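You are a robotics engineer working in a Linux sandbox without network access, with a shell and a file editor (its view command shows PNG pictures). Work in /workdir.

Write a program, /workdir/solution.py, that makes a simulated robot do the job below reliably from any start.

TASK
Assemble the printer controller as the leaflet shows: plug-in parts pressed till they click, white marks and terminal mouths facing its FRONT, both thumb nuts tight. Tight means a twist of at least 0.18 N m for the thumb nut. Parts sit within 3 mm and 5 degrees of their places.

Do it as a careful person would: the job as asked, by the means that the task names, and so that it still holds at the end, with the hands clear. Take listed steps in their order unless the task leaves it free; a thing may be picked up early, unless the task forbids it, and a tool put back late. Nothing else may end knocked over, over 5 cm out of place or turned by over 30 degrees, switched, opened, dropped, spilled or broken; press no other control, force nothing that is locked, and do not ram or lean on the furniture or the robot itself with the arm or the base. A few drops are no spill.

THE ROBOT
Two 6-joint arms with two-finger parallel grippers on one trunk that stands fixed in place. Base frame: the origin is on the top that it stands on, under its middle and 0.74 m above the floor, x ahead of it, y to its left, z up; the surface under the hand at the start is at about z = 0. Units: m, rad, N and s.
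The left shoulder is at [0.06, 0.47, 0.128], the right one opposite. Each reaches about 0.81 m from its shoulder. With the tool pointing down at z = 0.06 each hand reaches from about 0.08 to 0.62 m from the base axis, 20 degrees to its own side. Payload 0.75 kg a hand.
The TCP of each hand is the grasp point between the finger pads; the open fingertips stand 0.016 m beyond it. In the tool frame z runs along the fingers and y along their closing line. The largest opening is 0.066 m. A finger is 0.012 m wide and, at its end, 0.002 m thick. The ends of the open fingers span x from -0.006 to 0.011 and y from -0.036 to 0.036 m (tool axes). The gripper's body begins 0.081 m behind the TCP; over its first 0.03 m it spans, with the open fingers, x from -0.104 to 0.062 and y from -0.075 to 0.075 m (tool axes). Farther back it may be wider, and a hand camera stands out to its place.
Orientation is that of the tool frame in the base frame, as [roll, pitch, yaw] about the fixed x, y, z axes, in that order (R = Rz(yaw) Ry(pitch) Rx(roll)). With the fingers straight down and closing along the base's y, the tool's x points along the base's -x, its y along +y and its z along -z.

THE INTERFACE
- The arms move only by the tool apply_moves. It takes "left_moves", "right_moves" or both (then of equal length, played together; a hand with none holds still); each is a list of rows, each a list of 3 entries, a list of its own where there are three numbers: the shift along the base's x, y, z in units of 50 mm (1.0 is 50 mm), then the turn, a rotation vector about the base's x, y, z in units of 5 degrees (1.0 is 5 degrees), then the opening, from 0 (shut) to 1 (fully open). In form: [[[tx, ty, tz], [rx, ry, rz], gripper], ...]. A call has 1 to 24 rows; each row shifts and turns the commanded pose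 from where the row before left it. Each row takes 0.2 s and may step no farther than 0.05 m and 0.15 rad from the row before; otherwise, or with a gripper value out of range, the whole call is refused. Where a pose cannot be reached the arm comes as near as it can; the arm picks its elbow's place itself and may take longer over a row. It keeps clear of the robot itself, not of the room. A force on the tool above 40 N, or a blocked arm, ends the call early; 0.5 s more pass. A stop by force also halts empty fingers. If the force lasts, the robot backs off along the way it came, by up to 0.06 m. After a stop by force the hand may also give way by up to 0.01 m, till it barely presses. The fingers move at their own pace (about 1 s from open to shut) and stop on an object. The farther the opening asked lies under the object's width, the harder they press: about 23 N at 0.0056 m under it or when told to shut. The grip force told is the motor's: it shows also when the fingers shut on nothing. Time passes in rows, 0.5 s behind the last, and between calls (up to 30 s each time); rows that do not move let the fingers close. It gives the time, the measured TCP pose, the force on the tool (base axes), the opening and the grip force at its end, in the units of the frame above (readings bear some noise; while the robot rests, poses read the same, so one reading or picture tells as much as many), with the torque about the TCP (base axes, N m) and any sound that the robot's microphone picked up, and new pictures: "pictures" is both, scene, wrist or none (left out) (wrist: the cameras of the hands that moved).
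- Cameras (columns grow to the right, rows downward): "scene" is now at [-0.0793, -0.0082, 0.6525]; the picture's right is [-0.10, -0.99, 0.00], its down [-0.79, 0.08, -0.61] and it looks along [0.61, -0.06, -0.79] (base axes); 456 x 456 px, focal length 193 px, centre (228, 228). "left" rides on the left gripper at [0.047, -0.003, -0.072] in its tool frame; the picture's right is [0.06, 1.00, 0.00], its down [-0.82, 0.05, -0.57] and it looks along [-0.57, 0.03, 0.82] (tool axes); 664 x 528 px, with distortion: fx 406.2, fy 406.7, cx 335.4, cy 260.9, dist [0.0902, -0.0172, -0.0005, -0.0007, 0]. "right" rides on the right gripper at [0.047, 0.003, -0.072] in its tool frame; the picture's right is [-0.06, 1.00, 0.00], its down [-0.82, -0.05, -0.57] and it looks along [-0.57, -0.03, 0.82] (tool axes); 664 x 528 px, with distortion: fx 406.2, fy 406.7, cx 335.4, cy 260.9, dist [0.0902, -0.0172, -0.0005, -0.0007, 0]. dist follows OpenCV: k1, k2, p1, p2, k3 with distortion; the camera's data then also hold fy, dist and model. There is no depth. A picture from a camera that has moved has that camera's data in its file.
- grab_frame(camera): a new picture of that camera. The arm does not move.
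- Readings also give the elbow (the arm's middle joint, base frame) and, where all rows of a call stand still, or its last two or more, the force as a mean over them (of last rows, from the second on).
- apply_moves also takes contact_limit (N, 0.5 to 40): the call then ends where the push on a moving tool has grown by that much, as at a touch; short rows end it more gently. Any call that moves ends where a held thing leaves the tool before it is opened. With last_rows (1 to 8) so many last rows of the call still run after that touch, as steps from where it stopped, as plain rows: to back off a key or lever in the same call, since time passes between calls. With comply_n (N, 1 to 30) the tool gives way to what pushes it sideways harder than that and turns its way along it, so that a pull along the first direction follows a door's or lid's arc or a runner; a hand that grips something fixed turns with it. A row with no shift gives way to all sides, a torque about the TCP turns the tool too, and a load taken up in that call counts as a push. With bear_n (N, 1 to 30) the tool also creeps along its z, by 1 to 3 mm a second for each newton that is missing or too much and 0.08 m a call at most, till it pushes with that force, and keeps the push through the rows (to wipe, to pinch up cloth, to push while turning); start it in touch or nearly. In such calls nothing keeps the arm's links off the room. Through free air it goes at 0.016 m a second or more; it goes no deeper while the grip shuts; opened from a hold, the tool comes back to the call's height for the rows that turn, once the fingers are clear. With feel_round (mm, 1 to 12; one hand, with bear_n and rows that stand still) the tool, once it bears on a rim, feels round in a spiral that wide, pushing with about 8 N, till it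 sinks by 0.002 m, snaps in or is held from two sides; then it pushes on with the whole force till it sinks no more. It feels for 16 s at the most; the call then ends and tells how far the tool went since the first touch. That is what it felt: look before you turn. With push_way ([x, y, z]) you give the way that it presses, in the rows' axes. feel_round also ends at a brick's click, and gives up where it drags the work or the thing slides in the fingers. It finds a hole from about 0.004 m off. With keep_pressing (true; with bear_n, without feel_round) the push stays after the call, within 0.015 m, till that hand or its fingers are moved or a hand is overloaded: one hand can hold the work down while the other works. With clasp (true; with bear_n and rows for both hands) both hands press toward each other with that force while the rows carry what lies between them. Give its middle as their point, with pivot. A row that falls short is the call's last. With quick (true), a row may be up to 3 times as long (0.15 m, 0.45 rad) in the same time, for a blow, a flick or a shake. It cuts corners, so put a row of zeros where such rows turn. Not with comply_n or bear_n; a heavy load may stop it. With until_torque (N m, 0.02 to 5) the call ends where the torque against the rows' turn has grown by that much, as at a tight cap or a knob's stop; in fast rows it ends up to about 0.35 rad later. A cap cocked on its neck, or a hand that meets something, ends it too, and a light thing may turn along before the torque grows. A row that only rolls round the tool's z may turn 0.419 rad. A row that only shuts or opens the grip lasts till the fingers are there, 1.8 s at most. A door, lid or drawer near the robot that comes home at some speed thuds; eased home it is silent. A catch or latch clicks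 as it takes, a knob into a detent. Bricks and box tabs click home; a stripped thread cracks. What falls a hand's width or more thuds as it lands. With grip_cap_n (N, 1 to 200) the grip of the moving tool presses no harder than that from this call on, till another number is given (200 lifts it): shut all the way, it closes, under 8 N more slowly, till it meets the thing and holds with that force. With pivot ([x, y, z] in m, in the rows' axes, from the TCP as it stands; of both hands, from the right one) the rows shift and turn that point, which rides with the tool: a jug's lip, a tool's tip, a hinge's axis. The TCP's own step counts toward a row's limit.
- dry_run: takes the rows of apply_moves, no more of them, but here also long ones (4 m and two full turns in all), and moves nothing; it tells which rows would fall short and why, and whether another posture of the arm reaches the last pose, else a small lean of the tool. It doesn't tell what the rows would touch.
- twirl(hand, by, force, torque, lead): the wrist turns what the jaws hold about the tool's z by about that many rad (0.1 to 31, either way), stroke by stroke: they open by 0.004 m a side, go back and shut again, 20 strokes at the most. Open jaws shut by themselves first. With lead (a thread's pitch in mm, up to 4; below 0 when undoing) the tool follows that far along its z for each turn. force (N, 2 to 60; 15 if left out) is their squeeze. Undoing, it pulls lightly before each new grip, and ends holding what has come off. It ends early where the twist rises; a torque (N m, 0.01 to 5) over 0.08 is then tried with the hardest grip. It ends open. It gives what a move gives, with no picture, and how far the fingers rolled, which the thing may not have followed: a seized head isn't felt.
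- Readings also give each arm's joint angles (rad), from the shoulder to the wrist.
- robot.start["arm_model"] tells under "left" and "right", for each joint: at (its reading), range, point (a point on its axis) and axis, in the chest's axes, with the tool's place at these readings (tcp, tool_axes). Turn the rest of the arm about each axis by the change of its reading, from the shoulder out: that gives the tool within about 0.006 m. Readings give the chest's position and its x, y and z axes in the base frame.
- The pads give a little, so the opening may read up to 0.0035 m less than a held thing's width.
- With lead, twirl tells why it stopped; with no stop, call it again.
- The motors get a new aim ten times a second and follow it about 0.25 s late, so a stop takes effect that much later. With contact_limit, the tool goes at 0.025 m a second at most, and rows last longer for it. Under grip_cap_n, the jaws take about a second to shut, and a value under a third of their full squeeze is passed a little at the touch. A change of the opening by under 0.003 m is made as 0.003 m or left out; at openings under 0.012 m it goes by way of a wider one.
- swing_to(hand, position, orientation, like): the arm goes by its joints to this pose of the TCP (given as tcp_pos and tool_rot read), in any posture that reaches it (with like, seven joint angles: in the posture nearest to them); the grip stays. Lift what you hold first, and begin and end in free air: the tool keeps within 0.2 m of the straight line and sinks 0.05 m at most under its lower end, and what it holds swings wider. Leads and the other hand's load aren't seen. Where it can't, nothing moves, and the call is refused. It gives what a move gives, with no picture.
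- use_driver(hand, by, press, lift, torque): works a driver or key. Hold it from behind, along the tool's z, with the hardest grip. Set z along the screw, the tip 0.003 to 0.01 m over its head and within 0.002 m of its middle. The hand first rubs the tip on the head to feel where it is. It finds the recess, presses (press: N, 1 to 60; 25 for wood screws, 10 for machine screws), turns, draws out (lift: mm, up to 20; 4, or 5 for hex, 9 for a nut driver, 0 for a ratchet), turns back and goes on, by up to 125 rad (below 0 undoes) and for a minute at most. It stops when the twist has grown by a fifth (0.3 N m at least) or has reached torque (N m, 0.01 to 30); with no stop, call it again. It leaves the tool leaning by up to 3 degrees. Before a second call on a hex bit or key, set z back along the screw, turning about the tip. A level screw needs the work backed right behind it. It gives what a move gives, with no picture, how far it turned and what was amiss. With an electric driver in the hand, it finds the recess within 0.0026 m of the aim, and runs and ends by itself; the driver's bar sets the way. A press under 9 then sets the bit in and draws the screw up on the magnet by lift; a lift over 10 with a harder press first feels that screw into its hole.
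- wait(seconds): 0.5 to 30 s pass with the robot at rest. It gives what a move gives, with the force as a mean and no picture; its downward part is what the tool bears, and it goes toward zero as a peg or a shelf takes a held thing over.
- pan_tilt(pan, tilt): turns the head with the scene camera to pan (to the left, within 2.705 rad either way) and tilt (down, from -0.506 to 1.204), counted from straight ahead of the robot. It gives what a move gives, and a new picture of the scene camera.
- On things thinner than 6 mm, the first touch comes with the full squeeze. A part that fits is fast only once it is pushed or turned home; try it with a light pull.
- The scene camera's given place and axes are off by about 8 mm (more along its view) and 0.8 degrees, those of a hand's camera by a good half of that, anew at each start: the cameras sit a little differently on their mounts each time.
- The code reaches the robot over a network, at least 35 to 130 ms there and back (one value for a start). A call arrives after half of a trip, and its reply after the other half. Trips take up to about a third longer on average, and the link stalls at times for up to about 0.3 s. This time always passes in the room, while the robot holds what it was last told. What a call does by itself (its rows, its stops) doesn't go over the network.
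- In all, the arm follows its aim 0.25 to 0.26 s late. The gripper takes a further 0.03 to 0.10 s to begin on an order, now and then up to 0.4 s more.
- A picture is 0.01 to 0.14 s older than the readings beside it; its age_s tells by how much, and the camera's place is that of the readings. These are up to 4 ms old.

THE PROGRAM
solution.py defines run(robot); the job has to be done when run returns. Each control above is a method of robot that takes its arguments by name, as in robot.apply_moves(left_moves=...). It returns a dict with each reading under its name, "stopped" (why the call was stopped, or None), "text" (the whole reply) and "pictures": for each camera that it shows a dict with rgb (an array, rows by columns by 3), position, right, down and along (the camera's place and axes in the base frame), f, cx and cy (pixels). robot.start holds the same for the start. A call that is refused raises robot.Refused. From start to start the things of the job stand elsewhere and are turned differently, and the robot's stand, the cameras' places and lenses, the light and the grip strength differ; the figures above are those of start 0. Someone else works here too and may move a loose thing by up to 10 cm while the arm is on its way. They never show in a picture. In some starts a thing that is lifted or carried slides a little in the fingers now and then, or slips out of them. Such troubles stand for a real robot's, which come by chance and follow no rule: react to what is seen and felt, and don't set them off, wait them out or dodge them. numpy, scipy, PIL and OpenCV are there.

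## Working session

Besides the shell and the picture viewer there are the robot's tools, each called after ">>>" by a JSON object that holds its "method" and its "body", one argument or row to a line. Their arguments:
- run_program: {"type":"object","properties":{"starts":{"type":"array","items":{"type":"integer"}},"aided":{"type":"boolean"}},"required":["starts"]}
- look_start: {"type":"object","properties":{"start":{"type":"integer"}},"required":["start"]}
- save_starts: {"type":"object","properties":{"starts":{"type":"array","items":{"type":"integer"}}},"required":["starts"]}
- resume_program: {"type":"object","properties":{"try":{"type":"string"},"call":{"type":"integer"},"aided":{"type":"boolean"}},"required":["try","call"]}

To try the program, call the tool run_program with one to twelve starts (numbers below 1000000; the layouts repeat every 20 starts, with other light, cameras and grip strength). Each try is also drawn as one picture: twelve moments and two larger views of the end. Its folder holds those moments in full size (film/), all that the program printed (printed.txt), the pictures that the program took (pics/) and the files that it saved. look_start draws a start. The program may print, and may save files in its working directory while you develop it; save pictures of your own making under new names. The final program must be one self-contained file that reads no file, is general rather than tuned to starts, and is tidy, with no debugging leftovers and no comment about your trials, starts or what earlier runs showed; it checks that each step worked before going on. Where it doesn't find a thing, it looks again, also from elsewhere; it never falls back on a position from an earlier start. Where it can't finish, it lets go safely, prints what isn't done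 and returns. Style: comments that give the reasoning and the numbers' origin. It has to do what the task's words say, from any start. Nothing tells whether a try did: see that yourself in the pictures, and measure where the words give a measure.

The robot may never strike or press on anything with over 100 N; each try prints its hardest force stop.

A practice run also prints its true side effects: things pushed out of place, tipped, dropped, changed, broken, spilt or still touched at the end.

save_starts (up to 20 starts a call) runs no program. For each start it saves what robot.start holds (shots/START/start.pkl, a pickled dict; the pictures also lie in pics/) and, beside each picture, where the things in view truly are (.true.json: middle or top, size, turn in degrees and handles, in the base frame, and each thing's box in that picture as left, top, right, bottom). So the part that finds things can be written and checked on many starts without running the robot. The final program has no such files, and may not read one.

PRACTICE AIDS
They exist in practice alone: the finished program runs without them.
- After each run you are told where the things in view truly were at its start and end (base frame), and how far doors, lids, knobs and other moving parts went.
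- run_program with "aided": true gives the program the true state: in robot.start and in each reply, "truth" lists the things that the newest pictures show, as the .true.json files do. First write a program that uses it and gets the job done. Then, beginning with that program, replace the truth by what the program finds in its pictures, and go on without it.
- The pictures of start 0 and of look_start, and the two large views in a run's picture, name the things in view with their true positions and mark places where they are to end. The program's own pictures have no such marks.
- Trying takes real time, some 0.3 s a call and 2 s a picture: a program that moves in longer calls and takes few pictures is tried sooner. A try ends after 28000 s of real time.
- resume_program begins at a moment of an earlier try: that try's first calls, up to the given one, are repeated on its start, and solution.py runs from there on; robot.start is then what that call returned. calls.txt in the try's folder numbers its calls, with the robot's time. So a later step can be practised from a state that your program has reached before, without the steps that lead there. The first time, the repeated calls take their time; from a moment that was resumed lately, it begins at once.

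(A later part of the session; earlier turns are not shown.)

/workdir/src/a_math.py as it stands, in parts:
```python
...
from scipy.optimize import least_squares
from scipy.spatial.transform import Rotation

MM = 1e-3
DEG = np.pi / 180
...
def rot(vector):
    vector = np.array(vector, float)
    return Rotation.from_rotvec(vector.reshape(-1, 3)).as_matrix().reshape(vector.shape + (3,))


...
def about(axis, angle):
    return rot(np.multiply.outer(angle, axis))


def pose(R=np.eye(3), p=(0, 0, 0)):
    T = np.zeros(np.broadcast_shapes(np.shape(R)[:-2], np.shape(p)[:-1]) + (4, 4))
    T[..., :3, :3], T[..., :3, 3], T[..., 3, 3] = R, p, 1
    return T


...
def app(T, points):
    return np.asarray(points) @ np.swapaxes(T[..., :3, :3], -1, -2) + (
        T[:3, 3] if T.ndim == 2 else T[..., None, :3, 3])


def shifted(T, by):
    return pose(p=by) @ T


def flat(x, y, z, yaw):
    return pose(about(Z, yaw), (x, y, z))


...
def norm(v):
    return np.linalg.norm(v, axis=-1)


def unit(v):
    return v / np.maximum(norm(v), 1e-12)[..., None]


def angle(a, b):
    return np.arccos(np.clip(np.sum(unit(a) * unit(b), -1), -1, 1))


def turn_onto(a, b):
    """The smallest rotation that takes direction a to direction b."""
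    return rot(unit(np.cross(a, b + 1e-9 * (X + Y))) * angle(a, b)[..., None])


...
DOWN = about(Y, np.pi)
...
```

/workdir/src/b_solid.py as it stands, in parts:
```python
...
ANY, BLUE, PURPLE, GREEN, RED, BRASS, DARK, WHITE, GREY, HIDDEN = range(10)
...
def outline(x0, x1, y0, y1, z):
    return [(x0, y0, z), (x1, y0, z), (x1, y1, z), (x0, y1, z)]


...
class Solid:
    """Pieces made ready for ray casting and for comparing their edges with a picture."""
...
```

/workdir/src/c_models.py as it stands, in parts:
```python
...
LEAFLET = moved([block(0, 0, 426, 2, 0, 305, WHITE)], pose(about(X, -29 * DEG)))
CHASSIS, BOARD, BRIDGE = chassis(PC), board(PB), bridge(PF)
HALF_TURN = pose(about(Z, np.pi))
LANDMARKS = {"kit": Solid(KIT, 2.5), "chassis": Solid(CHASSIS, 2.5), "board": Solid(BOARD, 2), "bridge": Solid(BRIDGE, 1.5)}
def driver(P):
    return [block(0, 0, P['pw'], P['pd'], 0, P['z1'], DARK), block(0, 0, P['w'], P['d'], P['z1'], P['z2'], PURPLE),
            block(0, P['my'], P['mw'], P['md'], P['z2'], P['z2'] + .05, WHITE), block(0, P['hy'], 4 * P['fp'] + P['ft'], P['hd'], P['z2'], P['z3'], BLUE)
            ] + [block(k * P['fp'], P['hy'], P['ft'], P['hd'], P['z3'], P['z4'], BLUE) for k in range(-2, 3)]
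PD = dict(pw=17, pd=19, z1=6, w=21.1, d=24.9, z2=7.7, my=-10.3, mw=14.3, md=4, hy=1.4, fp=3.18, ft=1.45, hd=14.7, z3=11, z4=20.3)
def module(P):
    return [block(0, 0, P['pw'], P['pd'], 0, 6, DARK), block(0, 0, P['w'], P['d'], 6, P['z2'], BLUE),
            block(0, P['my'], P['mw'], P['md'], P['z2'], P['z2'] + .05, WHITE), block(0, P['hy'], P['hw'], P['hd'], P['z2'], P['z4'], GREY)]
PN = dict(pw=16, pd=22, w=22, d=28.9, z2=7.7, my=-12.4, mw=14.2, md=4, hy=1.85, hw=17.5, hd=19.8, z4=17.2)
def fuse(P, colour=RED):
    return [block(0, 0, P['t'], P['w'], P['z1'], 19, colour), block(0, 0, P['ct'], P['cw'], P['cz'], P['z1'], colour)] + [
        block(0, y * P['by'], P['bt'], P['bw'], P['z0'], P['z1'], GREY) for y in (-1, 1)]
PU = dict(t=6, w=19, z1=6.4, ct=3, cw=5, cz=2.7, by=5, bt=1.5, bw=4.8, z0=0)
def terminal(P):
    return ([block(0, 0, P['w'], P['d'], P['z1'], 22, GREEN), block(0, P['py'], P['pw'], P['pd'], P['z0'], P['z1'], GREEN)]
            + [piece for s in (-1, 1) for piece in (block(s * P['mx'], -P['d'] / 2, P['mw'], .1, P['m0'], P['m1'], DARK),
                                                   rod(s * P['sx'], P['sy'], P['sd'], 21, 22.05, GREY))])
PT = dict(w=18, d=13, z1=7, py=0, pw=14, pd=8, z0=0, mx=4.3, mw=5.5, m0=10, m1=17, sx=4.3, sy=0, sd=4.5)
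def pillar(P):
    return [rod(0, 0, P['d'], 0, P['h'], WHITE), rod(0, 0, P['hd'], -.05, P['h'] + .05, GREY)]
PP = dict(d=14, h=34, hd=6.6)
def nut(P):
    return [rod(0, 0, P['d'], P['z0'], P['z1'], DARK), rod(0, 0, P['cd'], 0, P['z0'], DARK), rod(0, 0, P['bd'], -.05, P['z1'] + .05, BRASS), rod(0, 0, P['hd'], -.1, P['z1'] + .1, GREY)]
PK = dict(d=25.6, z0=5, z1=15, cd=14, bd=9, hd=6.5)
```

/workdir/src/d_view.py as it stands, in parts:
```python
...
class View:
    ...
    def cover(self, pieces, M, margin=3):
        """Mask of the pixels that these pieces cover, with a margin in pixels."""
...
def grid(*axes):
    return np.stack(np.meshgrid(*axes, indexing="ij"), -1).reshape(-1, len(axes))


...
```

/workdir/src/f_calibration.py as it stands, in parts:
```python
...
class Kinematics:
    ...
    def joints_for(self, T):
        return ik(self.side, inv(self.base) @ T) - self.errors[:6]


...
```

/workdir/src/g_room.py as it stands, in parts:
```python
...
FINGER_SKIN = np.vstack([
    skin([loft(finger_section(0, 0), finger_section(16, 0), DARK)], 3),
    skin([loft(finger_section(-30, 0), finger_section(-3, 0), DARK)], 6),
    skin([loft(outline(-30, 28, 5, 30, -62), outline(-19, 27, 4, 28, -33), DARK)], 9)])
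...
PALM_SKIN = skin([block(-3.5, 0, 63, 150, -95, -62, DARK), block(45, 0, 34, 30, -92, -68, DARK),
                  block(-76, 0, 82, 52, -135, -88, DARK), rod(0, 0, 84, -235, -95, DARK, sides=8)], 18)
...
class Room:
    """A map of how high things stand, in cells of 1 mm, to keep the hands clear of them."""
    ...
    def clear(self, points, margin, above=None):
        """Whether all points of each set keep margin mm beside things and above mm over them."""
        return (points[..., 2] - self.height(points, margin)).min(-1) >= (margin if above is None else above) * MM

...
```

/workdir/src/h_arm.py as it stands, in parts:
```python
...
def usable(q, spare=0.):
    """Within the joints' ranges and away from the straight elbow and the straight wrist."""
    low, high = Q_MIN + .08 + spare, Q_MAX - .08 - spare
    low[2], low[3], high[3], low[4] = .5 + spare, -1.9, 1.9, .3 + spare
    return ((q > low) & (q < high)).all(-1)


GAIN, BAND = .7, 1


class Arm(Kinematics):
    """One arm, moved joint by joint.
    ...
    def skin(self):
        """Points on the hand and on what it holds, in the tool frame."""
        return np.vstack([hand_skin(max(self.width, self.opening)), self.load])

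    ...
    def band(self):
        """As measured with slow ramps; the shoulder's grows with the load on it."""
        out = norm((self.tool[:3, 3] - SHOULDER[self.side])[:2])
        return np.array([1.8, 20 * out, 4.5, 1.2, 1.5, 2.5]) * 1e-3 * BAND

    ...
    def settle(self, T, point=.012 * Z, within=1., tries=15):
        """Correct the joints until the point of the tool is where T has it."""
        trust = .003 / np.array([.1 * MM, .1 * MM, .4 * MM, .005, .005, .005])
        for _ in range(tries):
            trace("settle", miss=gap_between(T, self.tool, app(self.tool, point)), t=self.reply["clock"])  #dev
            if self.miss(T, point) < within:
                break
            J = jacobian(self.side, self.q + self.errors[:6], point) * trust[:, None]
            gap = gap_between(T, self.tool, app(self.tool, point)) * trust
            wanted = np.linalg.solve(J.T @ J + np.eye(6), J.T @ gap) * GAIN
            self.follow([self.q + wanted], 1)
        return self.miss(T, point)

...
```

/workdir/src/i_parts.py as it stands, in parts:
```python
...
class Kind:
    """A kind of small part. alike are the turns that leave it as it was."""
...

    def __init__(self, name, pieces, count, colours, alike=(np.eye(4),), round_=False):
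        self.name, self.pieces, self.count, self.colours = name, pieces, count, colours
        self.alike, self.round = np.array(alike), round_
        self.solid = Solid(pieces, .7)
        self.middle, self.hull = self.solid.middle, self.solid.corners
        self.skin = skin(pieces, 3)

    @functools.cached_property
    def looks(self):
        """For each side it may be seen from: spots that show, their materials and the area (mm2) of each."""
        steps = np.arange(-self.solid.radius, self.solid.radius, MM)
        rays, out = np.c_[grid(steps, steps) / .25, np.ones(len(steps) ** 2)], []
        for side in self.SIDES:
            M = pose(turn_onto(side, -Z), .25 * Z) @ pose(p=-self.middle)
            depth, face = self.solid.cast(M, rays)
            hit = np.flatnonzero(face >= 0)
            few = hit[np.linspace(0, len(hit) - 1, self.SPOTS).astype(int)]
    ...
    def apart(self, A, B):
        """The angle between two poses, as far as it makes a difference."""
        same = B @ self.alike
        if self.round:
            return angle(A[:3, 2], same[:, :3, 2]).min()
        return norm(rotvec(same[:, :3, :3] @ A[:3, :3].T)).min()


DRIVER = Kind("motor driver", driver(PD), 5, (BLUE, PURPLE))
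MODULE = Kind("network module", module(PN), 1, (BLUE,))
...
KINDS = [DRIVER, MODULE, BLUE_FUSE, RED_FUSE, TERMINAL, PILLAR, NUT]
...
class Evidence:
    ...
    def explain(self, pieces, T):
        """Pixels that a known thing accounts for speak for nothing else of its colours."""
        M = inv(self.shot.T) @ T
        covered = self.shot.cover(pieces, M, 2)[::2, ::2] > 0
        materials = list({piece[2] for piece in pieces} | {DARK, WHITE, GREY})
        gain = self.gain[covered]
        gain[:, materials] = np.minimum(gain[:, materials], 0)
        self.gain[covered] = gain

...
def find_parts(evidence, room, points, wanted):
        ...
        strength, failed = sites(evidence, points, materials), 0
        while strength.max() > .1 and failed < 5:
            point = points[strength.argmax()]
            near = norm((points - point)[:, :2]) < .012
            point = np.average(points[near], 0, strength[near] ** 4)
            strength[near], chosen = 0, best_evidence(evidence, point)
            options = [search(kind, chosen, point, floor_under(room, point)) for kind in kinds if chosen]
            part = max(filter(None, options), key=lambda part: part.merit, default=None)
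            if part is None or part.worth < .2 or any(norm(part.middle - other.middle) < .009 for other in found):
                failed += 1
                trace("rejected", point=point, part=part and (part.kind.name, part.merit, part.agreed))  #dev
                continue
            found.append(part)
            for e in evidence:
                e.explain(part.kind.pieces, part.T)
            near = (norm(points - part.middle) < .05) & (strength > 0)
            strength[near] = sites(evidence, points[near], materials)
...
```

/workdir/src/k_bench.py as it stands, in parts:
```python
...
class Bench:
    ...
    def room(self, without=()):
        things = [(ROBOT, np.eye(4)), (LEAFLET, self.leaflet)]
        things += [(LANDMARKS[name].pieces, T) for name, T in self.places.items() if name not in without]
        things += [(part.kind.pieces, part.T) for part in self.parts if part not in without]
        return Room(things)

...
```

```bash
cd /workdir
python - <<'E'
p='src/h_arm.py'; s=open(p).read()
s=s.replace("GAIN, BAND = .7, 1\n\n\n","").replace(" * 1e-3 * BAND"," * .9e-3").replace("J.T @ gap) * GAIN","J.T @ gap) * .6")
open(p,'w').write(s)

p='src/i_parts.py'; s=open(p).read()
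a=s.index('    def __init__(self, name, pieces, count'); b=s.index('    @functools.cached_property\n    def looks')
s=s[:a]+'''    def __init__(self, name, pieces, count, colours, grips, alike=(np.eye(4),), round_=False, solid=None):
        self.name, self.pieces, self.count, self.colours = name, pieces, count, colours
        self.grips, self.alike, self.round = np.array(grips) * MM, np.array(alike), round_
        self.solid = solid or Solid(pieces, .7)
        self.middle, self.hull = self.solid.middle, self.solid.corners
        self.skin = skin(pieces, 3 if self.solid.radius < .05 else 10)
        spins = pose(about(Z, np.arange(0, 360, 15 if round_ else 360) * DEG))
        self.turns = (self.alike[:, None] @ spins).reshape(-1, 4, 4)

'''+s[b:]
a=s.index('DRIVER = Kind('); b=s.index('KINDS = ')
s=s[:a]+'''DRIVER = Kind("motor driver", driver(PD), 5, (BLUE, PURPLE), [(0, 1.4, 15), (0, 0, 7)])
MODULE = Kind("network module", module(PN), 1, (BLUE,), [(0, 1.8, 13), (0, 0, 7)])
BLUE_FUSE = Kind("blue fuse", fuse(PU, BLUE), 1, (BLUE,), [(0, 0, 13)], (np.eye(4), HALF_TURN))
RED_FUSE = Kind("red fuse", fuse(PU, RED), 1, (RED,), [(0, 0, 13)], (np.eye(4), HALF_TURN))
TERMINAL = Kind("terminal block", terminal(PT), 4, (GREEN,), [(0, 0, 15)])
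PILLAR = Kind("pillar", pillar(PP), 2, (WHITE,), [(0, 0, 26), (0, 0, 17)], (np.eye(4), pose(about(X, np.pi), .034 * Z)), True)
NUT = Kind("thumb nut", nut(PK), 2, (DARK,), [(0, 0, 10)], round_=True)
MAIN_BOARD = Kind("main board", BOARD, 1, (), [(0, -3.1, 14)], solid=LANDMARKS["board"])
FAN_BRIDGE = Kind("fan bridge", BRIDGE, 1, (), [(0, 0, 10)], (np.eye(4), HALF_TURN), solid=LANDMARKS["bridge"])
'''+s[b:]
s=s.replace('''        materials = list({piece[2] for piece in pieces} | {DARK, WHITE, GREY})
''','''        materials = list(range(HIDDEN) if pieces is LEAFLET else {piece[2] for piece in pieces} | {DARK, WHITE, GREY})
''').replace("covered = self.shot.cover(pieces, M, 2)[::2, ::2] > 0","covered = self.shot.cover(pieces, M, 8 if pieces is LEAFLET else 3)[::2, ::2] > 0")
s=s.replace("if part is None or part.worth < .2 or","if part is None or part.worth < .2 or part.agreed < .42 or")
open(p,'w').write(s)
E
cat > src/j_grasps.py <<'E'


# ----------------------------------------------------------------- grasps
TIP = np.array([3.5, 0, 16]) * MM       # the middle of the fingers' ends, in the tool frame


class Grasps:
    """The ways to hold a kind of part: tool poses in its frame, with width and cost.

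    The fingers close along one of its axes and come from any side. A grasp
    counts if the pads get a fair patch of flat face, and nothing that stands
    out farther is within 1.5 mm of their outline.
    """

    def __init__(self, kind):
        tools, widths, areas = [], [], []
        offsets = grid([-3, 0, 3], [0], [-1, 1, 3, 5, 7, 9]) * MM
        if kind is NUT:     # it is to be turned about the tool's z
            offsets[:, 0] = (offsets[:, 0] * .3 + TIP[0])
        for grip in kind.grips:
            cloud = skin(kind.pieces, 1)
            cloud = cloud[norm(cloud - grip) < .035] - grip
            for start in (DOWN, pose_of_axes(X, -Z), pose_of_axes(Z, X)):
                if kind.round and abs(start[0, 1]) > .5:
                    continue
                for R in np.vstack([start @ about(Y, np.arange(48) * 7.5 * DEG) @ half for half in (np.eye(3), HALF_TURN[:3, :3])]):
                    x, y, z = np.moveaxis(np.float32(cloud @ R)[None] - np.float32(offsets - TIP)[:, None], -1, 0) / MM
                    out = np.maximum(z - 16, np.maximum(-1.6 - .366 * (16 - z) - x, x - 8.5 - .172 * (16 - z)))
                    lo, hi = np.where(out < 1.5, y, 99).min(1), np.where(out < 1.5, y, -99).max(1)
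                    area = np.minimum(*(np.sum((out < -.7) & (abs(y - end[:, None]) < .5), 1) for end in (lo, hi)))
                    for k in np.flatnonzero((area >= 10) & (hi - lo < 50)):
                        tools.append(pose(R, grip + R @ (offsets[k] - TIP + (lo[k] + hi[k]) / 2 * MM * Y)))
                        widths.append((hi[k] - lo[k]) * MM)
                        areas.append(area[k])
        self.tools, self.widths, self.areas = np.array(tools), np.array(widths), np.array(areas)
        self.costs = 8 / np.sqrt(np.minimum(self.areas, 130)) - .7


def pose_of_axes(y, z):
    return np.array([np.cross(y, z), y, z]).T


@functools.cache
def grasps_of(kind):
    return Grasps(kind)


def on_floor(kind, R):
    """Poses in these orientations that touch z = 0, the part's middle over the origin."""
    p = -R @ kind.middle
    p[..., 2] = -(R[..., 2, :] @ kind.hull.T).min(-1)
    return pose(R, p)


@functools.cache
def rests_of(kind):
    """Ways to stand on a flat floor, each with the tilted poses from which the part falls that way."""
    rests = []
    for down in np.unique(np.round(ConvexHull(kind.hull).equations[:, :3], 3), axis=0):
        rest = on_floor(kind, turn_onto(unit(down), -Z))
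        corners, middle = app(rest, kind.hull) / MM, app(rest, kind.middle) / MM
        foot = cv2.convexHull(np.float32(corners[corners[:, 2] < .2, :2]))
        tipping = np.arctan2(cv2.pointPolygonTest(foot, (0, 0), True), middle[2]) / DEG
        if tipping > 14 and abs(down[:2]).min() < .01:
            tilts = [about(axis, sign * tilt * DEG) for axis in (X, Y) for sign in (-1, 1)
                     for tilt in (14, 28) if tilt < tipping - 10]
            rests.append((rest, on_floor(kind, np.array([np.eye(3)] + tilts) @ rest[:3, :3])))
    return rests


def hand_cost(room, tools, widths):
    """The cost of the hand's lean and of its nearness to things, with the fingers this far apart."""
    lean = angle(tools[:, :3, 2], -Z)
    cost = np.where(lean < 56 * DEG, (lean / (45 * DEG)) ** 2, np.inf)
    for batch in np.array_split(np.flatnonzero(np.isfinite(cost)), len(tools) // 500 + 1):
        T = np.float32(tools[batch])
        palm = app(T, np.float32(PALM_SKIN))
        free = room.clear(palm, 8, 6) & room.clear(palm - .04 * T[:, None, :3, 2], 8, 6)
        cost[batch] += np.where(free, .4 * ~room.clear(palm, 16, 12), np.inf)
        batch, T = batch[free], T[free]
        half = np.float32(widths[batch, None] / 2) * T[:, :3, 1]
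        points = np.hstack([app(T, np.float32(FINGER_SKIN * [1, side, 1])) + side * half[:, None] for side in (-1, 1)])
        cost[batch] += np.where(room.clear(points, 1, .3), .3 * ~room.clear(points, 2, 1.8) + .3 * ~room.clear(points, 4, .3), np.inf)
    return cost


def reach_cost(arm, tools):
    """The cost of nearness to the joints' limits, at these poses and some way above them."""
    q = arm.joints_for(np.stack([tools, shifted(tools, .03 * Z)]))
    return np.where(usable(q, -.1).all(0), .5 * ~usable(q).all(0) + .3 * ~usable(q, .2).all(0), np.inf)


GAPS = (3.5 * MM, 2 * MM)       # between each finger and the part, before it is gripped
RELEASE_GAP = 1.8 * MM


def option_costs(arms, room, kind, poses, gaps, which=slice(None)):
    """For each arm and grasp: the least cost of the hand at one of these poses of the part, that pose and the gap."""
    grasps = grasps_of(kind)
    tools = poses[:, None] @ grasps.tools[which]
    widths = np.broadcast_to(grasps.widths[which], tools.shape[:2])
    cost = np.full((len(gaps), len(poses), len(arms), tools.shape[1]), np.inf)
    steep = np.nonzero(tools[..., 2, 2] < -.55)
    if len(steep[0]):
        reach = np.array([reach_cost(arm, tools[steep]) for arm in arms]).T
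        near = np.isfinite(reach).any(1)
        i, j = steep[0][near], steep[1][near]
        for k, gap in enumerate(gaps):
            cost[k, i, :, j] = reach[near] + (hand_cost(room, tools[i, j], widths[i, j] + 2 * gap) + .7 * k)[:, None]
    return cost


class Move:
    """One arm takes the part, seen as lying at start, by a grasp and brings it to end."""

    def __init__(self, cost, arm, kind, g, start, gap, end, final):
        grasps = grasps_of(kind)
        self.cost, self.arm, self.kind, self.start, self.gap, self.end, self.final = cost, arm, kind, start, gap, end, final
        self.grasp, self.width = grasps.tools[g], grasps.widths[g]


def plan_move(arms, room, part, seat, spots, doubt):
    """The first move of the cheapest way from where the part lies to its seat, or None.

    Where no one grasp suits both ends, or only an awkward one, the part is first
    set down at one of the spots: turned, stood up or within the other arm's reach.
    doubt is added at random to the grasps' costs, so that a second try differs from the first.
    """
    kind, grasps = part.kind, grasps_of(part.kind)
    starts, seats = part.T @ kind.turns, seat @ kind.turns
    taking = option_costs(arms, room, kind, starts, GAPS)
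    seating = 1.5 * option_costs(arms, room, kind, seats, [RELEASE_GAP])[0]
    if kind is NUT:
        seating[..., abs(grasps.tools[:, 2, 2]) < .999] = np.inf
    take = taking.min((0, 1)) + grasps.costs + doubt * np.random.default_rng(int(doubt * 100)).random(len(grasps.costs))
    give = seating.min(0) + .5 * grasps.costs

    def move(cost, a, g, end, final):
        gap, start = np.unravel_index(taking[:, :, a, g].argmin(), taking.shape[:2])
        return Move(cost, arms[a], kind, g, starts[start], GAPS[gap], end, final)

    a, g = np.unravel_index((take + give).argmin(), take.shape)
    best = move(take[a, g] + give[a, g], a, g, seats[seating[:, a, g].argmin()], True)
    setting_down, bare = 2., Room([])
    if best.cost < setting_down + take.min() + give.min() or kind.solid.radius > .05:
        return best if np.isfinite(best.cost) else None
    places = np.array([flat(*spot, yaw) for spot in spots for yaw in np.arange(12) * 30 * DEG])

    def via(T, before, gap):
        """Costs by place, arm and grasp, for the few grasps that suit both the bare floor and the other end."""
        some = np.flatnonzero(np.isfinite(before).any(0) & ((T @ grasps.tools)[:, 2, 2] < -.55))
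        rough = before[:, some] + hand_cost(bare, T @ grasps.tools[some], grasps.widths[some])
        some = some[np.unique(np.argsort(rough)[:, :20])]
        return some, before[:, some] + option_costs(arms, room, kind, places @ T, [gap], some)[0]

    for rest, releases in rests_of(kind):
        # Where even a second move would not do, each step toward upright counts as progress.
        tilt = angle((rest @ kind.alike)[:, :3, 2], Z).min()
        onward = np.min([via(rest @ same, give + .5 * grasps.costs, GAPS[0])[1].min((1, 2), initial=12 + 2 * tilt)
                         for same in kind.alike], 0)
        for release in releases:
            some, cost = via(release, take, GAPS[0])
            if len(some):
                cost += onward[:, None, None] + setting_down + angle(release[2, :3], rest[2, :3])
                k, a, g = np.unravel_index(cost.argmin(), cost.shape)
                if cost[k, a, g] < best.cost:
                    best = move(cost[k, a, g], a, some[g], places[k] @ release, False)
    return best if np.isfinite(best.cost) else None
E
sed -i 's/^from scipy.spatial.transform import Rotation/from scipy.spatial import ConvexHull\nfrom scipy.spatial.transform import Rotation/' src/a_math.py
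cd dev; cat > q9.py <<'E'
from lib import *
for k in KINDS+[MAIN_BOARD,FAN_BRIDGE]:
    t=time.time(); g=grasps_of(k); print(k.name,len(g.tools),'%.1fs'%(time.time()-t),np.unique((g.widths/MM).round()),np.percentile(g.areas,[10,50,90]),[(int(angle(r[:3,2],Z)/DEG),len(v)) for r,v in rests_of(k)])
E
python q9.py
```

```text
motor driver 9300 0.7s [14. 15. 20. 21. 25.] [ 28.  50. 112.] [(105, 5), (117, 5), (0, 9), (180, 5), (106, 5), (105, 5)]
network module 9359 0.5s [17. 18. 20. 22. 29.] [ 29.  54. 201.] [(103, 1), (0, 9), (180, 9), (105, 1), (103, 1)]
blue fuse 4916 0.1s [ 6. 19.] [ 14.   74.5 178. ] [(89, 9), (89, 1), (180, 1), (89, 1), (89, 9)]
red fuse 4916 0.1s [ 6. 19.] [ 14.   74.5 178. ] [(89, 9), (89, 1), (180, 1), (89, 1), (89, 9)]
terminal block 5184 0.2s [13. 18. 22.] [ 59. 119. 209.] [(89, 5), (179, 1), (179, 1), (179, 1), (179, 1), (179, 5), (179, 5), (179, 5), (179, 5), (89, 5), (89, 5), (90, 5), (179, 5), (0, 1), (180, 5), (179, 5), (89, 5), (179, 5), (179, 5), (179, 5), (179, 5), (179, 1), (179, 1), (179, 1), (179, 1), (89, 5)]
pillar 6760 0.3s [14. 34.] [ 45. 114. 299.] [(0, 1), (179, 1), (0, 1), (179, 1), (0, 1), (179, 1), (0, 1), (179, 1), (0, 1), (179, 1), (0, 1), (179, 1), (0, 1), (179, 1), (0, 1), (179, 1), (0, 1), (180, 1), (0, 1), (179, 1), (0, 1), (179, 1), (0, 1), (179, 1), (0, 1), (179, 1), (0, 1), (179, 1), (0, 1), (179, 1), (0, 1), (179, 1), (0, 1), (179, 1)]
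thumb nut 3400 0.2s [15. 26.] [ 33.  85. 404.] [(1, 1), (1, 1), (179, 5), (179, 5), (179, 5), (179, 5), (179, 5), (179, 5), (1, 1), (1, 1), (179, 5), (179, 5), (0, 9), (180, 9), (179, 5), (179, 5), (1, 1), (1, 1), (179, 5), (179, 5), (179, 5), (179, 5), (179, 5), (179, 5), (1, 1), (1, 1)]
main board 3002 1.0s [18. 24. 36. 37. 43.] [ 63. 117. 191.] [(0, 9), (180, 5)]
fan bridge 3378 0.7s [16. 40. 44.] [ 73.7 327.  608. ] [(179, 9), (179, 9), (179, 9), (179, 9), (179, 9), (179, 9), (179, 9), (179, 9), (179, 9), (179, 9), (0, 9), (180, 9), (179, 9), (179, 9), (179, 9), (179, 9), (179, 9), (179, 9), (179, 9), (179, 9), (179, 9), (179, 9)]
```

```bash
cd /workdir && python - <<'E'
p='src/j_grasps.py'; s=open(p).read()
s=s.replace("offsets = grid([-3, 0, 3], [0], [-1, 1, 3, 5, 7, 9]) * MM","offsets = grid([-2.5, 0, 2.5], [0], [-1, 1.5, 4, 7]) * MM")
a=s.index("            for start in (DOWN"); b=s.index("                    x, y, z =")
s=s[:a]+'''            for R in approaches:
'''+s[b:]
a=s.index("                    x, y, z ="); b=s.index("        self.tools, self.widths")
s=s[:a]+''.join(l[4:] for l in s[a:b].splitlines(True))+s[b:]
s=s.replace('''        for grip in kind.grips:
''','''        approaches = DOWN @ about(Y, np.arange(48) * 7.5 * DEG)
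        if not kind.round:
            approaches = np.vstack([other @ approaches @ half for other in rot([0 * X, X * np.pi / 2, Z * np.pi / 2])
                                    for half in about(Z, [0, np.pi])])
        for grip in kind.grips:
''')
a=s.index("def pose_of_axes"); b=s.index("@functools.cache\ndef grasps_of"); s=s[:a]+s[b:]
s=s.replace('''    for down in np.unique(np.round(ConvexHull(kind.hull).equations[:, :3], 3), axis=0):
        rest = on_floor(kind, turn_onto(unit(down), -Z))
''','''    for down in np.vstack([-np.eye(3), np.eye(3), ConvexHull(kind.hull).equations[:, :3]]):
        if any(angle(down, -rest[2, :3]) < 3 * DEG for rest, _ in rests):
            continue
        rest = on_floor(kind, turn_onto(down, -Z))
''')
open(p,'w').write(s)
E
cd dev; python q9.py
```

```text
motor driver 6138 0.5s [14. 15. 20. 21. 25.] [ 28.  47. 104.] [(0, 9), (180, 5), (117, 5), (105, 5), (105, 5), (106, 5)]
network module 6134 0.4s [17. 18. 20. 22. 29.] [ 27.   52.  180.7] [(0, 9), (180, 9), (103, 1), (103, 1), (105, 1)]
blue fuse 3260 0.1s [ 6. 19.] [ 14.   67.5 160.1] [(89, 9), (89, 1), (89, 9), (89, 1), (180, 1)]
red fuse 3260 0.1s [ 6. 19.] [ 14.   67.5 160.1] [(89, 9), (89, 1), (89, 9), (89, 1), (180, 1)]
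terminal block 3456 0.1s [13. 18. 22.] [ 58.  108.  188.5] [(89, 5), (89, 5), (0, 1), (89, 5), (89, 5), (180, 5)]
pillar 1081 0.1s [14.] [ 28.  65. 123.] [(0, 1), (180, 1)]
thumb nut 546 0.1s [26.] [19. 54. 77.] [(0, 9), (180, 9)]
main board 2044 0.7s [18. 24. 36. 37. 43.] [ 60. 111. 175.] [(0, 9), (180, 5)]
fan bridge 2250 0.5s [16. 40. 44.] [ 76. 326. 573.] [(0, 9), (180, 9)]
```

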